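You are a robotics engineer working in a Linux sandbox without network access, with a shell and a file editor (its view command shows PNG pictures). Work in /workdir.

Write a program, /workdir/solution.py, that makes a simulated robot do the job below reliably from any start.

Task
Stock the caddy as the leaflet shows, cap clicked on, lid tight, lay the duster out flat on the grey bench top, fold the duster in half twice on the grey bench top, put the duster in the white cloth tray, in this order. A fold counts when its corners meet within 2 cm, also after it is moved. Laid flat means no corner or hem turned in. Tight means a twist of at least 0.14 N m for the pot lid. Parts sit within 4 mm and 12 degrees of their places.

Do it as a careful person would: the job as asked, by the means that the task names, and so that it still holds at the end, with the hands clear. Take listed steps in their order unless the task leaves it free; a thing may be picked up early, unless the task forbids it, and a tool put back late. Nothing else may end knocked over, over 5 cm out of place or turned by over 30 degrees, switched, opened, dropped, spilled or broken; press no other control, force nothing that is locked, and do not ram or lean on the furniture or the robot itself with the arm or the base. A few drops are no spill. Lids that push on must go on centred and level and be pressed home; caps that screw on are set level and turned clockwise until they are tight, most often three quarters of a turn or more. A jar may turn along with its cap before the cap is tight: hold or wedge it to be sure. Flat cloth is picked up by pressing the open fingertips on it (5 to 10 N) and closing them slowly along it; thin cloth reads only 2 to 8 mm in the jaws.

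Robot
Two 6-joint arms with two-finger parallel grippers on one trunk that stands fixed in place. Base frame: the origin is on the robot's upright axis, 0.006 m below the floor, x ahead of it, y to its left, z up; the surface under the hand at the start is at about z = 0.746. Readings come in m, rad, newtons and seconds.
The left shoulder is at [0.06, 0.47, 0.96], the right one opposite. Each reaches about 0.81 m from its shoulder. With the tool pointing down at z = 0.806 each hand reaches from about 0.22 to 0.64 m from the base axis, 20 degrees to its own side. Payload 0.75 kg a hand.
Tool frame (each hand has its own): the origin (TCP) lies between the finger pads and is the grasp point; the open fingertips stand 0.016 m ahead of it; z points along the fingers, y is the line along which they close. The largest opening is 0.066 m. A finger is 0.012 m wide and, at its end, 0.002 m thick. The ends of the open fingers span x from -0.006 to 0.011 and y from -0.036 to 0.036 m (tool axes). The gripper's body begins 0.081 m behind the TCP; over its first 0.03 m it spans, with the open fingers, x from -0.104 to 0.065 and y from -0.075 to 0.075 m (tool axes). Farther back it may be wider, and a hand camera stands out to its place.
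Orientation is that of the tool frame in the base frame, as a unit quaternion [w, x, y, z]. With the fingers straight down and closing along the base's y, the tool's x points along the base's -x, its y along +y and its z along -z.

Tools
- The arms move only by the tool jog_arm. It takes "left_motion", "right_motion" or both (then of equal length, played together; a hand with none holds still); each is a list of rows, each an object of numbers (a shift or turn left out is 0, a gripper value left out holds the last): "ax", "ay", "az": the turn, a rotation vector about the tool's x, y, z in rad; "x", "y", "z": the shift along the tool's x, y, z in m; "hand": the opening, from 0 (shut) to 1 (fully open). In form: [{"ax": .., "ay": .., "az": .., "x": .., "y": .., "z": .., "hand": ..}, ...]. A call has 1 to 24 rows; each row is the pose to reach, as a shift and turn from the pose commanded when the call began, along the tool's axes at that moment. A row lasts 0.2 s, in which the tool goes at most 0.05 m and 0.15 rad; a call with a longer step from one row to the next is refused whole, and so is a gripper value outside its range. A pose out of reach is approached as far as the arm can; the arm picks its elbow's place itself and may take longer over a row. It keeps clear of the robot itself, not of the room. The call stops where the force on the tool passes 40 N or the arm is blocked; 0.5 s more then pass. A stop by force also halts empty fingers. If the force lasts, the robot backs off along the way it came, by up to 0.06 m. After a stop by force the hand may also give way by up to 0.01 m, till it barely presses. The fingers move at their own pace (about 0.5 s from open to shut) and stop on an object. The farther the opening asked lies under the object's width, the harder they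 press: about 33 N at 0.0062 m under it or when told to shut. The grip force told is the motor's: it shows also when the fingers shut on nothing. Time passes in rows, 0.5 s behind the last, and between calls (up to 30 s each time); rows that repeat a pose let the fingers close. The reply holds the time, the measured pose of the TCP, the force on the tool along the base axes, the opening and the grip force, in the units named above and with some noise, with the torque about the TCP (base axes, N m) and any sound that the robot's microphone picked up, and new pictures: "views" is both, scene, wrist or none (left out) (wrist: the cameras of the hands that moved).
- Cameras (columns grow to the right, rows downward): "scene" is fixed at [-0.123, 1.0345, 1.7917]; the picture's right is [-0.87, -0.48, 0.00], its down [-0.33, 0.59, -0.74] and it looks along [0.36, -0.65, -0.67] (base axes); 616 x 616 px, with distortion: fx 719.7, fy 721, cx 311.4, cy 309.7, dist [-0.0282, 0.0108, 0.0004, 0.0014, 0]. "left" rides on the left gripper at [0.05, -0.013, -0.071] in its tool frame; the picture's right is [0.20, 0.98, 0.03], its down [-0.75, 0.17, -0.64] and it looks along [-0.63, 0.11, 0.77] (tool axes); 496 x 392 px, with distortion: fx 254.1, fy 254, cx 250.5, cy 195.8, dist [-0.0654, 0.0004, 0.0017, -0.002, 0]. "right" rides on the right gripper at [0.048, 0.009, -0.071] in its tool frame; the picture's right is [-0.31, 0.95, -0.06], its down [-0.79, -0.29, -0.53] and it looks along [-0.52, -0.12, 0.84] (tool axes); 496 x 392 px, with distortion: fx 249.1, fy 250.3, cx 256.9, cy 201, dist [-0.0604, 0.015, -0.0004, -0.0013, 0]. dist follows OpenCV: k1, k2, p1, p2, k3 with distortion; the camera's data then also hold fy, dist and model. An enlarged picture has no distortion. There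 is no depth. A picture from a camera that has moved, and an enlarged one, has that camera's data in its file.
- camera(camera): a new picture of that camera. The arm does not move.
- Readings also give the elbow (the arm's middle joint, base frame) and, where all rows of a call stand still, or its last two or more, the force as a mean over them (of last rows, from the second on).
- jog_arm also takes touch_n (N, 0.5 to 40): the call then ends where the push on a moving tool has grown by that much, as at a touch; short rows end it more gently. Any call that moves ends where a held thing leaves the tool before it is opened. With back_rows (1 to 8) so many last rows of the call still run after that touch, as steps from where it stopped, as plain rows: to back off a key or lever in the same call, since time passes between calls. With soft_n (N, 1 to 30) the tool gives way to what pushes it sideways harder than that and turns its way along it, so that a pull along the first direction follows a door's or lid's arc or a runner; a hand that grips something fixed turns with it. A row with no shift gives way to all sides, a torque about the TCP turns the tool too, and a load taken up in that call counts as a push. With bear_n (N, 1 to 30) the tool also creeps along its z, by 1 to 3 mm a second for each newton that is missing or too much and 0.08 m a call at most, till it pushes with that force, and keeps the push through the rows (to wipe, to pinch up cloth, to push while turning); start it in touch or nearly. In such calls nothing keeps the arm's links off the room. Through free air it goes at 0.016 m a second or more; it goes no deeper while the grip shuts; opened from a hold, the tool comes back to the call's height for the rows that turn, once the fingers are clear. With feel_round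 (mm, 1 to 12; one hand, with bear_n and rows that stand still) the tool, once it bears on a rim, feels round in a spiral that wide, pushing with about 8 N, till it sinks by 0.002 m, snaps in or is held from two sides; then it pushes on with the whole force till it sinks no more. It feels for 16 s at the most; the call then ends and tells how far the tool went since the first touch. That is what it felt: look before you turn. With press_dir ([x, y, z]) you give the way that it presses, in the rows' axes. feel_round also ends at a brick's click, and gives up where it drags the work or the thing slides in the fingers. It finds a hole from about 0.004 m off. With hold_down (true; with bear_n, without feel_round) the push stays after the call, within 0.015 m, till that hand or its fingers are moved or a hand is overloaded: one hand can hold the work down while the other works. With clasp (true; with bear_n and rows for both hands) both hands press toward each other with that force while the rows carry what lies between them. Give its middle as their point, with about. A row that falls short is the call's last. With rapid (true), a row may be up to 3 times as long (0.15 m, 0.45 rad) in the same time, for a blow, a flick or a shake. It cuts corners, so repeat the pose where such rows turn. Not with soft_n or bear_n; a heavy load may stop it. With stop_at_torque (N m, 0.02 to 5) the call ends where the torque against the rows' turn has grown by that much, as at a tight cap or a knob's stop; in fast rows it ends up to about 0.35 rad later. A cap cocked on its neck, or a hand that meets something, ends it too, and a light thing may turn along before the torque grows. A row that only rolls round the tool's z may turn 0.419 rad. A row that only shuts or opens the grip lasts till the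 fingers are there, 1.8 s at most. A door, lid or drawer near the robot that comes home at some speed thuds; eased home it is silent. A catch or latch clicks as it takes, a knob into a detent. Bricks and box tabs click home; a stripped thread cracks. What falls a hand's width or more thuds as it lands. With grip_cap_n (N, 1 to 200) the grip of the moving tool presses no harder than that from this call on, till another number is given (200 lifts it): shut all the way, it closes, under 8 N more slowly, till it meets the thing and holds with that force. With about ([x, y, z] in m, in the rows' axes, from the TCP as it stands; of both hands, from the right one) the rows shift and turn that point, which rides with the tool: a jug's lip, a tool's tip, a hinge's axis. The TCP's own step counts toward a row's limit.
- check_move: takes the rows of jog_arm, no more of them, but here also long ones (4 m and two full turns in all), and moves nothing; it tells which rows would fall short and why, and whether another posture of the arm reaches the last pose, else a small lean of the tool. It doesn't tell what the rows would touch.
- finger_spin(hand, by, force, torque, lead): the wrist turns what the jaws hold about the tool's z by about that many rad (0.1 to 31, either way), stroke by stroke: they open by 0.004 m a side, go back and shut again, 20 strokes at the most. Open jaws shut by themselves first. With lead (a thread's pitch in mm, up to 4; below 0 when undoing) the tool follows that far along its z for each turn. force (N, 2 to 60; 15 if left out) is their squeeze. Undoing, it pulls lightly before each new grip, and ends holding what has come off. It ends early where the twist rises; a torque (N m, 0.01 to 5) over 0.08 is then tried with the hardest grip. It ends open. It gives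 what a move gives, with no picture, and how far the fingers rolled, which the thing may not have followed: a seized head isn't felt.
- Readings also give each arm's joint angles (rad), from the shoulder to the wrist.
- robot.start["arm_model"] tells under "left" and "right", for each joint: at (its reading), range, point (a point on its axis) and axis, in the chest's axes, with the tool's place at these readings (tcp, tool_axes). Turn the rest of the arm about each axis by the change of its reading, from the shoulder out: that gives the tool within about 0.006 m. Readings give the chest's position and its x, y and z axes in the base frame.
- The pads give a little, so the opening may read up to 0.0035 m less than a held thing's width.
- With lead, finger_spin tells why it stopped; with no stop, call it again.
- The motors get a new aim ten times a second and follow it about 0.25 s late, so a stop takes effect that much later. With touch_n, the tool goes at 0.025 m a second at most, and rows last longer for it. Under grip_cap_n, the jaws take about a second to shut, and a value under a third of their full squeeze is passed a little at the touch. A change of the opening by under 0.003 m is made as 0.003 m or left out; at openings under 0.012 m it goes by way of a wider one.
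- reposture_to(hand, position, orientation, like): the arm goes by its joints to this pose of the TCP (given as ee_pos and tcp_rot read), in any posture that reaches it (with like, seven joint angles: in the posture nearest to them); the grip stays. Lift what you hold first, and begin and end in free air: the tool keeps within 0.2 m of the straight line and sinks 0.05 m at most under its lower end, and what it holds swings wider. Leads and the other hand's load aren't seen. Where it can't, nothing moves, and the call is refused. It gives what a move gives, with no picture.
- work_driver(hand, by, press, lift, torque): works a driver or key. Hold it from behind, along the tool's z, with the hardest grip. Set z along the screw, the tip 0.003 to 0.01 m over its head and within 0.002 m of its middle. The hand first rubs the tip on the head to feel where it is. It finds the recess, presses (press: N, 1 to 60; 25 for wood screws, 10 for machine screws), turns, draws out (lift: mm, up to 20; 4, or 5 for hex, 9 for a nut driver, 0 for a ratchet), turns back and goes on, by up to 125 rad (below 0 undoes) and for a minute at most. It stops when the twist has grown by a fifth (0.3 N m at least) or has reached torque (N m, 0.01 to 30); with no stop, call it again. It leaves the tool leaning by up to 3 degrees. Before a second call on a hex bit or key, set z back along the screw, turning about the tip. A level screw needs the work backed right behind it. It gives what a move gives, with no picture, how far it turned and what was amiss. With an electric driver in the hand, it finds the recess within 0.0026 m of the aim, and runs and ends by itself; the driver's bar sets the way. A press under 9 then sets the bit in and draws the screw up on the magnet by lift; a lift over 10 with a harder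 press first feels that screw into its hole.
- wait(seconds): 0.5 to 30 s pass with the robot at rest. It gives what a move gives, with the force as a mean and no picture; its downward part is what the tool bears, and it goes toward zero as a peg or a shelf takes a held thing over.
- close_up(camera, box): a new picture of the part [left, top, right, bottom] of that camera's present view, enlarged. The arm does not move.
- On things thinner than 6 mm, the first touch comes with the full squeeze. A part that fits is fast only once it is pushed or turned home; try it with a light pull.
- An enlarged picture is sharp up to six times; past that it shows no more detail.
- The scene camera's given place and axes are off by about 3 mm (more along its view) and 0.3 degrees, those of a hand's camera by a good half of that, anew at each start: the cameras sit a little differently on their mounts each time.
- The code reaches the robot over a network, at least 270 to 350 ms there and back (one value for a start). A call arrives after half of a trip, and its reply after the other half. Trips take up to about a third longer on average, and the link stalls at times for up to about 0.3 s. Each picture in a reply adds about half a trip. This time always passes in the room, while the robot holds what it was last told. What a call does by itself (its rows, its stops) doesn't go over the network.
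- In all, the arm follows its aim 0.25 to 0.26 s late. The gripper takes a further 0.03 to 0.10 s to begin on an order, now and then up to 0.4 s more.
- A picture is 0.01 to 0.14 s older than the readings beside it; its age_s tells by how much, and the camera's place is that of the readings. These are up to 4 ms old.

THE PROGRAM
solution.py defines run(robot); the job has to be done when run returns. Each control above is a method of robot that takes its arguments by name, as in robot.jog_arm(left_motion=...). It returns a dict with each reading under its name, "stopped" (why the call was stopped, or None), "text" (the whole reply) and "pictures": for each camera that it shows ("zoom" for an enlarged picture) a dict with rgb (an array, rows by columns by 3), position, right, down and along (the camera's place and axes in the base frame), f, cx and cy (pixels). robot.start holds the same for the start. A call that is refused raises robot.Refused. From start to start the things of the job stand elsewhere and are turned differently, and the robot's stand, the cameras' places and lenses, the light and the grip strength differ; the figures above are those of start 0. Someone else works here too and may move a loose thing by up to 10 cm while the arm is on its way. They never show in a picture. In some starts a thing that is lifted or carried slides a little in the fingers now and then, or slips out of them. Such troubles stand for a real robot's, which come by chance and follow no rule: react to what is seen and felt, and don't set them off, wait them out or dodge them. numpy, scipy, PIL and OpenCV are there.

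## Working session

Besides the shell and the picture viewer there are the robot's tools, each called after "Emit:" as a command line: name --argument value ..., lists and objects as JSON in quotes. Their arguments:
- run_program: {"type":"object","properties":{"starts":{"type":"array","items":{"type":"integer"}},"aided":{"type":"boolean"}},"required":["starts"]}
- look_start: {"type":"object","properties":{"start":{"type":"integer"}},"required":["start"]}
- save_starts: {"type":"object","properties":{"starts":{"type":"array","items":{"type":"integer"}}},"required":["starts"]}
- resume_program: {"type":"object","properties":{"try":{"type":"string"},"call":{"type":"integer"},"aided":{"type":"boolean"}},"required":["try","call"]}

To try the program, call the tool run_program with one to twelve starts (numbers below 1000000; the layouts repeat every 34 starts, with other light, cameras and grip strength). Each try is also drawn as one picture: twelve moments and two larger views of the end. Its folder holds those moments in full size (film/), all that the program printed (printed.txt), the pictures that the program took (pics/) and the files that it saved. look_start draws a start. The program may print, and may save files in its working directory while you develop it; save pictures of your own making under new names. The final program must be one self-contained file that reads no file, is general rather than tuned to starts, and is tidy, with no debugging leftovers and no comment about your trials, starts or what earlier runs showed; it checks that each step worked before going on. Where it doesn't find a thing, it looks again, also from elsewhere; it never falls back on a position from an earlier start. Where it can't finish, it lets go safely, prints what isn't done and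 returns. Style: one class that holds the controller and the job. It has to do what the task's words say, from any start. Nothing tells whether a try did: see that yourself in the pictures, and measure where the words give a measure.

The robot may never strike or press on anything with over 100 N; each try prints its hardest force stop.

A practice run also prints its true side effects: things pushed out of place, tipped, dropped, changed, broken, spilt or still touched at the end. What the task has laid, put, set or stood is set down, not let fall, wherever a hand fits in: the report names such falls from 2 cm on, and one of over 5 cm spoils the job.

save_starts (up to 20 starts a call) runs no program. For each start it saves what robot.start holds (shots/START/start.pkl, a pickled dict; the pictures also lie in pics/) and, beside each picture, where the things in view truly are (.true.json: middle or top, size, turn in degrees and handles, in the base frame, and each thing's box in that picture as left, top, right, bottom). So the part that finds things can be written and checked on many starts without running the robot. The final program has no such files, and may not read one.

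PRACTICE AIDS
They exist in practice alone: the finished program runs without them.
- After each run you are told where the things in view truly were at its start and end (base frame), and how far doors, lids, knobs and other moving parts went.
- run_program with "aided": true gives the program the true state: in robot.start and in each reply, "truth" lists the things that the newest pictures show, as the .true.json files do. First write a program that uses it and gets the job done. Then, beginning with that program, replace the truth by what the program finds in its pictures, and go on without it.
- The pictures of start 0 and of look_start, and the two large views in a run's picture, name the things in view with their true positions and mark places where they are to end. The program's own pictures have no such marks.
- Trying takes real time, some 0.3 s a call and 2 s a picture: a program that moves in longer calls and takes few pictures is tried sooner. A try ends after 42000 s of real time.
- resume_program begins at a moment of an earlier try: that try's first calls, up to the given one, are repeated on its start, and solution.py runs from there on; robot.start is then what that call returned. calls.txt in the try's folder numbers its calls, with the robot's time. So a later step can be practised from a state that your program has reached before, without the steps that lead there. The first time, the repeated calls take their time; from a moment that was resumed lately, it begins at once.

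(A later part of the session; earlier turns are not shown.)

View /workdir/tmp/o.png

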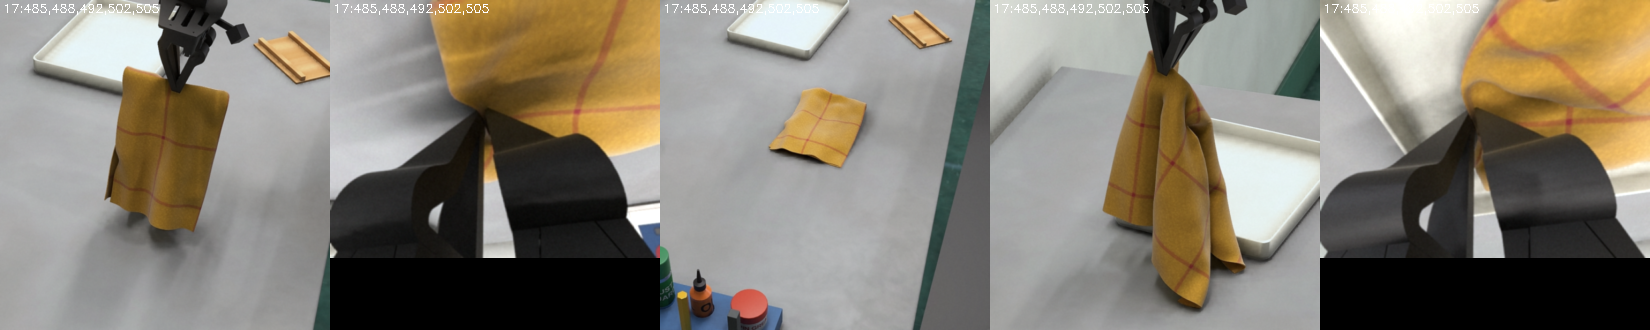

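```bash
cd /workdir && python - <<'E'
from dev.ed import *
f='70_cloth.py'
put(f,'hem_grips','''
    def corner_hold(self, hand, tips, outward, side, hanging, twist=0.0):
        """The orientation of a hand that has pinched a corner along its diagonal, as the duster lies (0) or hangs (1).

        A twist above zero tightens the hem between the hands, one below zero the duster's side.
        """
        way = side * self.site[:3, 0]
        diagonal = unit((1 - twist) * way - (1 + twist) * SENSE[hand] * self.site[:3, 1])
        return (turn((hanging * np.pi / 2 + max(twist, 0.0)) * np.cross(way, UP))
                @ turn(hanging * np.pi / 2 * np.cross(UP, diagonal)) @ swing(outward, diagonal) @ tips[:3, :3])

    def hem_grips(self, rim):
        """The best two corners to hang the duster by: stances, the ways to the tips and the site's side; or None."""
        corners, options = rim_corners(rim), []
        for first, second in itertools.permutations(corners, 2):
            along = second[0] - first[0]
            inward = unit(np.cross(UP, along))
            beyond = -((rim - first[0]) @ inward).min()
            askew = abs(unit(along) @ self.site[:3, 0])
            if length(along) > 0.24 + 0.07 * askew ** 2 and beyond < 0.06:
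                options.append((first[3] + second[3] + 2 * np.exp(-((length(along) - 0.35) / 0.06) ** 2)
                                - 25 * beyond - 1.5 * askew ** 2 + inward @ self.site[:3, 0], first, second, inward))
        for score, first, second, inward in sorted(options, key=lambda option: -option[0])[:3]:
            side, stances, outward = -np.sign(inward @ self.site[:3, 0]), {}, {}
            ends = [(first[0], first[2], first[1], first[3]), second]
            for hand, (tip, hem, flank, square) in zip(HANDS[::-int(side)], ends):
                if square < 0.4:
                    hem, flank = unit(first[0] + second[0] - 2 * tip), inward
                spots = tip + 0.02 * hem + 0.016 * flank + np.outer(np.arange(0, 0.02, 0.002), hem + flank)
                spot, outward[hand] = spots[np.minimum(ring_depth(rim, spots), 0.012).argmax()], -unit(hem + flank)
                goal = self.site_corner(hand, side, 0.03)
                stances[hand] = self.stance(hand, spot, outward[hand], [
                    shifted(hinge(self.corner_hold(hand, np.eye(4), outward[hand], side, hanging), spot),
                            goal - spot + hanging * (0.1 * UP - 0.1 * side * self.site[:3, 0])) for hanging in (0, 1)])
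            self.note('hem', score, side, first[0][:2], first[3], second[0][:2], second[3], [bool(s) for s in stances.values()])  #D
            if all(stances.values()):
                return {hand: stance[1] for hand, stance in stances.items()}, outward, side
        return None
''')
put(f,'hang_and_lay','''
    def hang_and_lay(self, rim, stances, outward, side):
        """Lift the duster by two corners, stretch the hem between them and draw it down on to the site."""
        def held(back, height, hanging, twist=0.0):
            return {hand: pose(self.corner_hold(hand, stances[hand], outward[hand], side, hanging, twist), carry(
                self.site, [side * (DUSTER_SIZE[0] / 2 - 0.03 - back), -SENSE[hand] * span / 2, height])) for hand in HANDS}

        self.take_aim(stances, rim)
        self.pinch(stances, 0.036)
        span, reached = max(self.span() - 0.04, 0.2), 0.0
        self.place["duster"] = self.site
        self.sweep([self.raised(stances, 0.08, outward, -0.03), held(0.16, 0.3, 1, -0.15)], 0.025)
        while span < 0.4 and self.span() > reached + 0.009:
            self.check_hold(HANDS)
            span, reached = span + 0.018, self.span()
            self.sweep([held(0.16, 0.3, 1, -0.15)])
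        span = self.span()
        self.note('   span', span, self.force('left'), self.force('right'))  #D
        self.look('scene', carry(self.site, box_corners((0.2, 0.4, 0.32))))  #D
        self.sweep([held(0.31, 0.28, 1, -0.15), held(0.25, 0.225, 1, -0.15), held(0.17, 0.16, 1, 0.0), held(0.09, 0.08, 0.85, 0.18),
                    held(0.025, 0.055, 0.6, 0.18), held(0.004, 0.025, 0.35, 0.15), held(0.0, 0.004, 0)], 0.016)
        self.check_hold(HANDS)
        widths = np.r_[0, np.linspace(0, 0.042, 7), 0.042]
        ways = {hand: unit(side * self.site[:3, 0] - SENSE[hand] * self.site[:3, 1]) for hand in HANDS}
        self.press(held(0.0, 0.0, 0), widths, 3.0, ways, widths / 2)
        self.sweep([self.raised(held(0.0, 0.0, 0), 0.07, ways, 0.021)], touching=False)
''')
sub('10_head.py','DUSTER_SIZE = np.array([0.265, 0.355, 0.0])','DUSTER_SIZE = np.array([0.272, 0.354, 0.0])')
sub(f,"(-0.025, 0.02), 0.015) or hangs == 3","(-0.011, 0.02), 0.013) or hangs == 4")
put(f,'fold','''
    def fold(self, rim, spots, across, drop, crease):
        """Lift the duster at some spots of its middle line, so that it hangs double, and lay it down so.

        The new crease comes to lie at the given pose, whose x axis points away from the loose edges.
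        """
        middle = np.mean(list(spots.values()), 0)
        move = shifted(hinge(swing(across * np.sign(across @ crease[:3, 0]), crease[:3, 0]), middle), crease[:3, 3] - middle)
        stances = {hand: self.stance(hand, spot, across, [move]) for hand, spot in spots.items()}
        if not all(stances.values()):
            raise RuntimeError("the duster is out of reach")
        stances = self.take_aim({hand: stance[1] for hand, stance in stances.items()}, rim)
        self.pinch(stances, 0.045)
        self.look('scene', self.place["duster"][:3, 3] + box_corners((0.3, 0.4, 0.02))); self.note('   pinched', self.own())  #D
        stances = {hand: shifted(tips, 0.012 * flat(middle - tips[:3, 3])) for hand, tips in stances.items()}
        self.sweep([self.raised(stances, drop + 0.045)])
        self.check_hold(stances)
        self.look('scene', self.place["duster"][:3, 3] + box_corners((0.2, 0.3, 0.2))); self.note('   hanging', self.own())  #D
        self.crease, self.place["duster"] = crease, shifted(crease, -drop / 2 * crease[:3, 0])
        self.lay_down({hand: move @ tips for hand, tips in stances.items()}, crease[:3, 0], drop)
''')
put(f,'fold_lengthwise','''
    def fold_lengthwise(self):
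        rim = self.see_duster()
        box = rim_box(rim)
        left, right = sorted([(box[1] + box[2]) / 2, (box[3] + box[0]) / 2], key=lambda spot: -spot[1])
        along = unit(left - right)
        self.fold(rim, {"left": left - 0.03 * along, "right": right + 0.03 * along}, np.cross(UP, along),
                  DUSTER_SIZE[0] / 2 - 0.02, self.site @ pose(about_z(np.pi), -0.08 * EX))

    def towpath(self, crease):
        """The least winding way by which a crease, with the duster trailing it, gets into the tray: (cost, poses)."""
        tray, options = self.place["tray"], []
        part = np.linspace(0, 1, 16)[:, None]
        for way in (tray[:3, 0], -tray[:3, 0]):
            start, end = carry(crease, -TRAIL * EX), tray[:3, 3] + (0.095 - TRAIL) * way
            run = length(end - start) / 3
            knots = [start, start + run * crease[:3, 0], end - run * way, end]
            for _ in range(2):
                knots = [a + part * (b - a) for a, b in zip(knots, knots[1:])]
            ways = unit(knots[1] - knots[0])
            spots = knots[0] + part * (knots[1] - knots[0]) + TRAIL * ways
            bends = length(np.diff(ways, axis=0))
            reach = length(flat(spots - SHOULDER[self.nearer_hand(tray[:3, 3])])).max()
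            options.append((bends.sum() + 5 * bends.max() + run + 20 * max(reach - 0.68, 0.0), spots, ways))
        return min(options, key=lambda option: option[0])

    def run_up(self, hand):
        """Where to lay the second crease, so that the duster can be drawn from there into the tray."""
        strip, options = even_ring(box_corners((0.27, 0.15, 0))[:4] - 0.135 * EX, 0.03), []
        for spot, yaw in itertools.product(level_grid(self.site[:3, 3], 0.28, 0.035).reshape(-1, 3), np.arange(-6, 7) * 0.15):
            crease = pose(about_z(yaw + bearing(self.place["tray"][:3, 3] - self.site[:3, 3])), spot)
            edge = carry(crease, strip)
            room = min(distance_to(name, self.place[name], edge).min() for name in self.place if name != "duster")
            reach = length(flat(carry(crease, [0 * EX, -0.25 * EX]) - SHOULDER[hand]))
            options.append((self.towpath(crease)[0] + 60 * max(0.035 - min(room, self.bench_margin(edge).min()), 0.0)
                            + 30 * np.maximum(reach - [0.6, 0.7], 0).sum(), crease))
        self.note('run_up', min(o[0] for o in options))  #D
        return min(options, key=lambda option: option[0])[1]
''')
put(f,'fold_across','''
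    def fold_across(self):
        rim = self.see_duster()
        box, hand = rim_box(rim), self.nearer_hand(self.place["tray"][:3, 3])
        self.fold(rim, {hand: box.mean(0)}, unit(box[1] - box[0] + box[2] - box[3]), DUSTER_SIZE[1] / 2 - 0.02, self.run_up(hand))
''')
put(f,'put_away','''
    def put_away(self):
        """Take the folded duster by its last crease and draw it over the rim into the tray."""
        rim = self.see_duster()
        box, hand = rim_box(rim), self.nearer_hand(self.place["tray"][:3, 3])
        loose, _, _, middle = sorted((box + np.roll(box, 1, 0)) / 2, key=lambda spot: spot @ self.crease[:3, 0])
        crease = pose(about_z(bearing(middle - loose)), middle)
        _, spots, ways = self.towpath(crease)
        heights = 0.012 + 0.048 * ramp(length(spots - spots[-1]), 0.0, 0.12) * ramp(length(spots - spots[0]), -0.03, 0.03)
        moves = [pose(about_z(bearing(way)), spot + height * UP) @ inverse(crease) for spot, way, height in zip(spots, ways, heights)]
        stance = self.stance(hand, carry(crease, -0.02 * EX), crease[:3, 0], [shifted(moves[-1], 0.03 * UP)])
        if not stance:
            raise RuntimeError("the tray is out of reach")
        tips = self.take_aim({hand: stance[1]}, rim)[hand]
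        self.pinch({hand: tips}, 0.05)
        self.place["duster"] = self.place["tray"]
        self.sweep([{hand: move @ tips} for move in moves[:10]], 0.02, soft=False)
        self.look('scene', self.tips(hand)[:3, 3] - 0.06 * UP + box_corners((0.3, 0.3, 0.06))); self.note('   towing', self.own())  #D
        self.sweep([{hand: move @ tips} for move in moves[10:]], 0.02, soft=False)
        self.check_hold([hand])
        self.let_go({hand: moves[-1] @ tips}, ways[-1])
        self.see_duster()
''')
put(f,'lay_down','''
    def let_go(self, ends, way):
        """Open the fingers that hold a crease and take them away from the duster."""
        ways, widths = dict.fromkeys(ends, way), np.linspace(0.008, 0.024, 3)
        self.press(ends, widths, 0.0, ways, widths / 2)
        self.sweep([self.raised(ends, 0.075, ways, 0.028)], 0.015, touching=False)

    def lay_down(self, ends, way, drop):
        """Lower cloth that hangs from the fingers while they go along a way, so that it lies out behind them; let go."""
        self.sweep([self.raised(ends, height, dict.fromkeys(ends, way), -back) for height, back in (
            (drop + 0.025, drop + 0.09), (drop - 0.01, drop + 0.05), (drop - 0.035, drop), (0.018, 0.025), (0.006, 0))], 0.014)
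        self.check_hold(ends)
        self.let_go(self.raised(ends, 0.006), way)
''')
put(f,'sweep','''
    def sweep(self, stops, step=0.02, widths=None, touching=True, soft=True):
        """Move the fingertips of one or both hands, in step, through some poses."""
        stops = [{hand: self.tips(hand) for hand in stops[0]}, *stops]
        moves = np.array([[six_of(inverse(a[hand]) @ b[hand]) for hand in a] for a, b in zip(stops, stops[1:])])
        rows = np.r_[0, np.cumsum(np.maximum(length(moves[..., :3]) / 0.12, length(moves[..., 3:]) / step).max(1) + 1e-6)]
        paths = {hand: [] for hand in stops[0]}
        for part, hand in itertools.product(np.interp(self.eased(rows[-1]) * rows[-1], rows, range(len(rows))), paths):
            index = min(int(part), len(moves) - 1)
            frame = between(stops[index][hand], stops[index + 1][hand], part - index)
            paths[hand].append(self.posture(hand, self.within_reach(hand, frame[:3, :3], frame[:3, 3])))
        self.follow(paths, widths, touching)
''')
sub(f,", soft=False","",9);sub(f,", soft=True","")
sub('10_head.py','REST_SIZE =','TRAIL = 0.125\nREST_SIZE =')
sub('30_control.py','        self.site = None\n','        self.site = None\n        self.crease = None\n')
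sub('/workdir/dev/harness.py','    def done(self)','''    def own(self):
        d = self.true('duster')
        return d and ((carry(inverse(self.to_true()), np.array(d['own_corners'])) - self.level * UP) * 1000).round().astype(int).tolist()
    def done(self)''')
E
cat > tmp/y3.py <<'E'
def experiment(j):
    if not j.seated:
        j.achieve(j.prepare,tries=3);j.mark('cal')
        for n in SEATS:
            j.achieve(j.stock,n,tries=6)
            if n=='lid': j.achieve(j.tighten_lid,tries=2);j.mark('tight')
        j.park(j.caddy_corners());j.mark('stocked')
    j.achieve(j.find_tray,tries=2);j.achieve(j.clear_site,tries=2);j.mark('site')
    j.achieve(j.spread_duster,tries=3);j.mark('flat')
    j.achieve(j.fold_lengthwise,tries=2);j.mark('fold1');j.achieve(j.fold_across,tries=2);j.mark('fold2');j.achieve(j.put_away,tries=2);j.mark('end')
E
(echo "STATE='/workdir/runs/034_start17/state_390_seen.pkl'"; cat tmp/y3.py) > tmp/y5.py; python build.py tmp/y5.py
cat > tmp/a.py <<'E'
from lay import *
import time
ims=[]
for s in (0,2,6,11,13,15,16,20,21,22,23,29):
    j=layout(s);j.tow_caddy=lambda sh,*a:j.move_caddy(shifted(j.place['caddy'],sh));j.clear_site();t=time.time();c=j.run_up('right');cost,sp,w=j.towpath(c);print(s,round(cost,2),round(time.time()-t,1),end='; ')
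    B=lambda f:carry(f,box_corners((.175,.135,0))[:4]-.0875*EX)
    im=plot(j,[carry(j.site,box_corners(DUSTER_SIZE)[:4]),np.vstack([sp,sp[::-1]])]+[B(pose(about_z(bearing(w[i])),sp[i])) for i in (0,8,15)],S=280);cv2.putText(im,str(s),(3,14),0,.5,(0,255,255));ims.append(im)
mont(ims,'tmp/o.png',4)
E
python tmp/a.py
```

```text
0 2.77 1.3; 2 0.32 1.3; 6 1.59 1.3; 11 0.77 1.3; 13 1.55 1.4; 15 3.04 1.3; 16 3.33 1.3; 20 0.82 1.3; 21 0.15 1.3; 22 4.68 1.3; 23 0.85 1.3; 29 1.97 1.3; 
```

View /workdir/tmp/o.png

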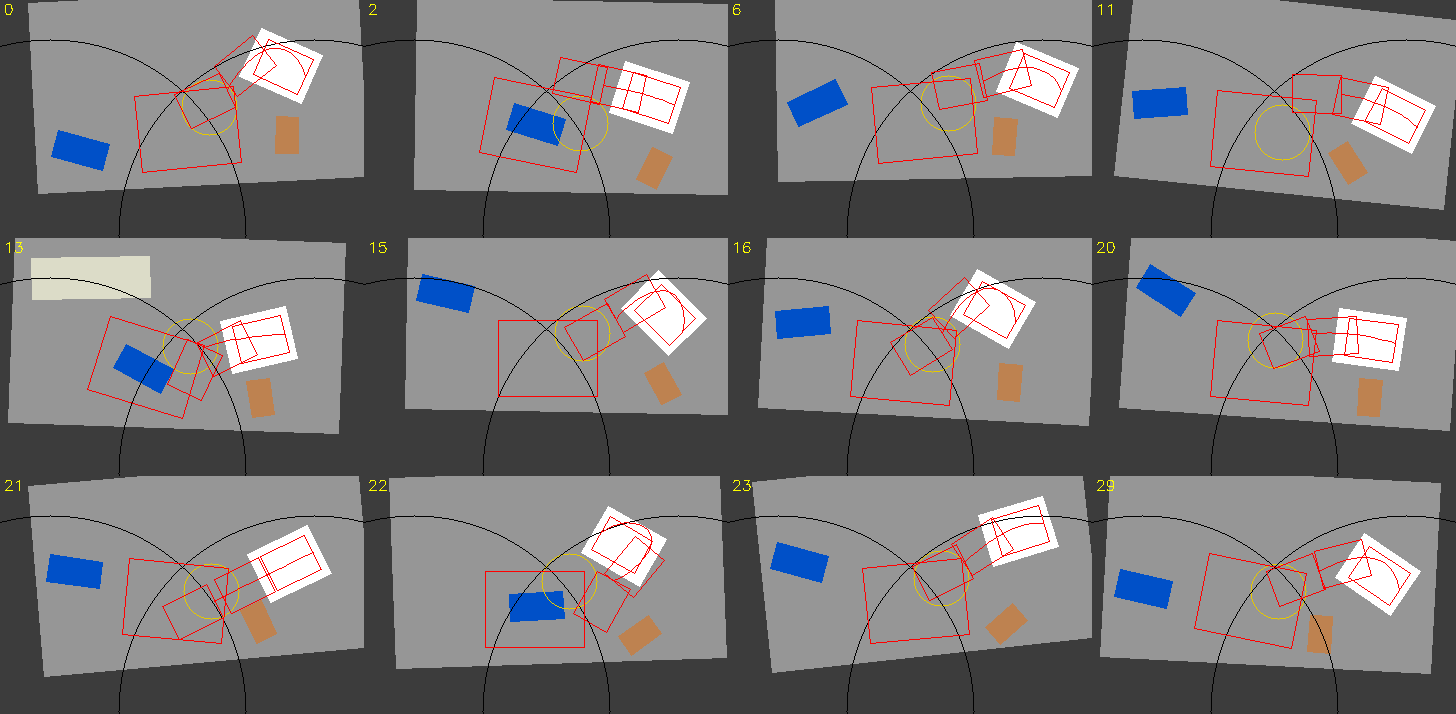

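```bash
cd /workdir && python - <<'E'
from dev.ed import *
sub('70_cloth.py','''ring = even_ring(box_corners(DUSTER_SIZE)[:4], 0.0435)''','''ring = np.vstack([even_ring(box_corners(part * DUSTER_SIZE)[:4], 0.0447) for part in (1.0, 0.4)])''')
E
python build.py tmp/y5.py; cat > tmp/a.py <<'E'
from lay import *
import time
for s in range(34):
    j=layout(s)
    if 'caddy' not in j.place or j.bench is None: continue
    c=j.place['caddy'];sh0=[0*UP]
    j.tow_caddy=lambda sh,*a:(j.move_caddy(shifted(j.place['caddy'],sh)),sh0.append(sh));j.clear_site()
    R=even_ring(carry(j.site,box_corners(DUSTER_SIZE)[:4]),.01)
    print(s,c[:2,3].round(2),round(np.degrees(bearing(c[:,0]))),'tow',sh0[-1][:2].round(2),'site',j.site[:2,3].round(2),round(bearing(j.site[:,0]),1),{n[0]:int(1000*distance_to(n,j.place[n],R).min()) for n in ('caddy','tray','rest')})
E
python tmp/a.py
```

```text
0 [0.35 0.33] -105 tow [0.01 0.04] site [ 0.44 -0.02] 0.0 {'c': 103, 't': 51, 'r': 135}
2 [0.54 0.12] 73 tow [0. 0.] site [0.44 0.13] -0.3 {'c': -8, 't': 146, 'r': 307}
4 [0.42 0.35] -98 tow [0.01 0.08] site [0.46 0.01] 0.0 {'c': 137, 't': 57, 'r': 127}
5 [0.59 0.26] -99 tow [0.01 0.04] site [ 0.44 -0.01] -0.1 {'c': 45, 't': 37, 'r': 163}
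6 [0.53 0.33] -65 tow [0. 0.] site [ 0.46 -0.05] 0.0 {'c': 99, 't': 78, 'r': 65}
7 [0.52 0.15] -134 tow [0.12 0.16] site [ 0.47 -0.06] 0.1 {'c': 91, 't': 105, 'r': 113}
8 [0.51 0.29] -72 tow [-0.04  0.11] site [ 0.42 -0.01] 0.1 {'c': 124, 't': 74, 'r': 142}
9 [0.52 0.26] -4 tow [-0.11  0.04] site [ 0.47 -0.04] 0.1 {'c': 100, 't': 149, 'r': 86}
10 [0.54 0.24] -79 tow [0.01 0.12] site [ 0.44 -0.01] 0.0 {'c': 89, 't': 55, 'r': 59}
11 [0.56 0.29] -86 tow [-0.03  0.12] site [0.42 0.04] -0.1 {'c': 99, 't': 132, 'r': 63}
12 [0.5 0.3] 55 tow [0. 0.] site [ 0.46 -0.01] 0.0 {'c': 25, 't': 41, 'r': 55}
13 [0.55 0.35] 61 tow [0. 0.] site [0.41 0.05] -0.1 {'c': 24, 't': 18, 'r': 109}
14 [0.58 0.27] -97 tow [0.02 0.08] site [ 0.46 -0.01] 0.0 {'c': 83, 't': 43, 'r': 152}
15 [0.64 0.26] -103 tow [0.06 0.1 ] site [ 0.47 -0.01] 0.0 {'c': 110, 't': 97, 'r': 166}
16 [0.61 0.26] -85 tow [-0.01  0.12] site [0.46 0.02] -0.1 {'c': 93, 't': 35, 'r': 166}
17 [0.45 0.42] -176 tow [0. 0.] site [ 0.42 -0.02] 0.1 {'c': 209, 't': 67, 'r': 172}
18 [0.68 0.26] -112 tow [0.04 0.11] site [0.48 0.02] -0.1 {'c': 110, 't': 90, 'r': 55}
19 [0.58 0.29] -71 tow [-0.04  0.11] site [ 0.46 -0.01] 0.0 {'c': 130, 't': 67, 'r': 115}
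20 [0.56 0.21] -123 tow [0.16 0.18] site [0.46 0.04] -0.1 {'c': 118, 't': 67, 'r': 171}
21 [0.56 0.38] -98 tow [0. 0.] site [0.46 0.02] -0.1 {'c': 94, 't': 82, 'r': 58}
22 [0.5  0.31] 93 tow [0. 0.] site [ 0.41 -0.04] 0.0 {'c': 66, 't': 29, 'r': 45}
23 [0.55 0.24] -105 tow [0.04 0.15] site [ 0.46 -0.02] 0.1 {'c': 128, 't': 103, 'r': 60}
24 [0.55 0.24] -66 tow [-0.01  0.12] site [ 0.42 -0.02] -0.1 {'c': 101, 't': 29, 'r': 148}
25 [0.52 0.25] -74 tow [-0.03  0.12] site [ 0.46 -0.04] 0.1 {'c': 115, 't': 94, 'r': 150}
27 [0.6  0.37] 89 tow [0. 0.] site [0.46 0.01] 0.0 {'c': 84, 't': 53, 'r': 80}
28 [0.52 0.24] -115 tow [0.03 0.12] site [ 0.44 -0.02] 0.0 {'c': 88, 't': 49, 'r': 96}
29 [0.5  0.47] 77 tow [0. 0.] site [0.46 0.08] -0.2 {'c': 109, 't': 102, 'r': 42}
30 [0.5  0.23] 65 tow [0. 0.] site [ 0.44 -0.11] 0.0 {'c': 56, 't': 34, 'r': 80}
31 [0.62 0.19] -55 tow [-0.07  0.23] site [0.48 0.04] -0.1 {'c': 98, 't': 41, 'r': 71}
32 [0.56 0.16] -100 tow [0.05 0.15] site [ 0.44 -0.05] 0.0 {'c': 91, 't': 102, 'r': 72}
33 [0.44 0.16] -99 tow [0.   0.12] site [ 0.46 -0.11] 0.3 {'c': 91, 't': 49, 'r': 134}
```

```bash
cd /workdir && cat > dev/show.py <<'E'
import sys,re,glob
s=''.join(open(f).read() for f in sorted(glob.glob('/workdir/src/[0-9]*.py')))
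for name in sys.argv[1:]:
    m=re.search(r'^( *)def '+name+r'\(',s,re.M);e=re.compile(r'\n+(?= {0,%d}\S)'%len(m[1])).search(s,m.end());print(s[m.start():e.start() if e else None])
E
grep -o "def [a-z_]*" src/60_stock.py | cut -c5- | tr '\n' ' '; python dev/show.py best_hold close_on check_seat tighten_lid
```

```text
ease best_hold best_placing best_carry seat waysides load_pose holds sight close_on sees pick put_aside let_go meeting hand_over fit_load drag fetch_bar fetch track_caddy check_load upright foot_height enter sink fit_in check_seat lid_stroke wedged twist aims tighten_lid here     def best_hold(self, hand, load):
        """The best way to take a thing with a given grip: (ease, tool pose, opening) or None."""
        name, grip = load
        frame, count = self.place[name], BARS[name][0] * 2 if name in BARS else 32
        outward = bearing(frame[:3, :3].T @ (frame[:3, 3] - SHOULDER[hand])) * (name not in BARS)
        tools = [frame @ pose(about_z(outward + roll), 0) @ inverse(grip) for roll in np.arange(count) * 2 * np.pi / count]
        tools = [tool for tool in tools if abs(tool[2, 1]) < 0.3 and tool[2, 2] < 0]
        if name in BARS:
            tools = [tool for tool in tools
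                     if self.clearance(hand, self.posture(hand, tool), 2 * RADIUS[name], ("duster", *BARS)) > 0.002]
        to_duster = self.place.get("duster", frame)[:3, 3] - frame[:3, 3]
        shunned = 0.7 * unit(to_duster) * (length(to_duster) < 0.14)
        for play in (0.016, 0.01, 0.007):
            width = 2 * RADIUS[name] + play
            options = [(ease - abs(tool[2, 1]) - abs(tool[:3, 1] @ shunned) + 40 * play, tool, width) for tool in tools
                       for ease in [self.ease(hand, tool, width, (name,))] if ease is not None]
            if options:
                return max(options, key=lambda option: option[0])
        return None
    def close_on(self, hand, name, frame):
        """Shut the jaws on a thing that has this pose, which they centre between them."""
        self.play({hand: [self.aim[hand]] * 3}, {hand: np.array([2 * RADIUS[name] + 0.002, 2 * RADIUS[name] - 0.003, 0.0])})
        self.note('closed', hand, name, self.width(hand))  #D
        if not self.holds(hand, name):
            raise RuntimeError(f"the jaws missed the {name}")
        grip = inverse(self.tool(hand)) @ frame
        pinched = carry(grip, carry(inverse(grip), PADS) * UP)
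        self.held[hand] = (name, shifted(hinge(swing(grip[:3, 2], grip[:3, 2] * [1, 0, 1]), pinched) @ grip,
                                         -pinched * EY))
    def check_seat(self, hand, name):
        """Look whether a part that the hand has let go of sits in its place."""
        view = self.look(hand, self.extent(name, margin=0.02))
        guess = self.seat(name) @ pose(about_z(bearing((inverse(self.seat(name)) @ self.place[name])[:, 0])), 0)
        score, frame = polish([view], outline_of(name, True), guess, [0.03, 0.03, 0.2 * (name in BARS), 0.001, 0.001, 0.002], 0 * UP)
        self.note('seat', name, score, (frame - guess)[:3, 3] * 1000, np.degrees(np.arccos(frame[2, 2])), self.miss(name, guess))  #D
        self.draw(view, outline_of(name), frame, 'seat_' + name)  #D
        self.place[name] = self.seat(name)
        if score < 0.17:
            self.seated.remove(name)
            self.lost[name] = self.lost["caddy"] = self.place.pop(name)[:3, 3]
            raise RuntimeError(f"the {name} didn't stay in its place")
    def tighten_lid(self):
        """Run the lid down its thread, then turn it against the wedged pot till it resists."""
        hand, tilt, firm = self.stocker, 0.19, 0
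        stroke = inverse(pose(np.eye(3), self.seat("lid")[:3, 3])) @ self.lid_stroke(hand)
        self.note('stroke', len(stroke), np.arccos(-stroke[0][2, 2]))  #D

        def here(tools):
            return [shifted(tool, self.seat("lid")[:3, 3]) for tool in tools]

        self.travel(hand, self.posture(hand, shifted(here(stroke)[0], 0.05 * UP)), 0.058)
        self.track_caddy(self.look(hand, self.extent("pot", margin=0.035)))
        while self.lid_turn < 9.0:
            self.twist(hand, here(stroke), 12.0 if self.lid_turn else 7.0)
            self.lid_turn += 0.1 * (len(stroke) - 1)
        ways = [(side, [between(stroke[i], stroke[i + 3], part) for part in np.linspace(0, 1, 10)])
                for side in (-1, 1) for i in range(len(stroke) - 3)]
        side, stroke = max(ways, key=lambda way: min(
            min(joint_room(q), 0.2) + 20 * min(self.clearance(hand, q, 0.046, ("lid", "pot")), 0.012) - 0.03 * way[0]
            for q in self.wedged(hand, here(way[1][::3]), 0.26 * way[0])))
        self.slide(hand, shifted(here(stroke)[0], 0.05 * UP))
        for _ in range(14):
            before = self.place["caddy"]
            felt = self.twist(hand, here(stroke), 6.0, side * tilt)
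            dragged = before[:3, 1] @ self.place["caddy"][:3, 0] < -0.07
            firm += int(felt > 0.21) + int(felt > 0.34) + int(dragged)
            if firm >= 2:
                return
            tilt = min(tilt + 0.02 * (felt <= 0.21 and not dragged), 0.32)
        raise RuntimeError("the lid doesn't get tight")
```

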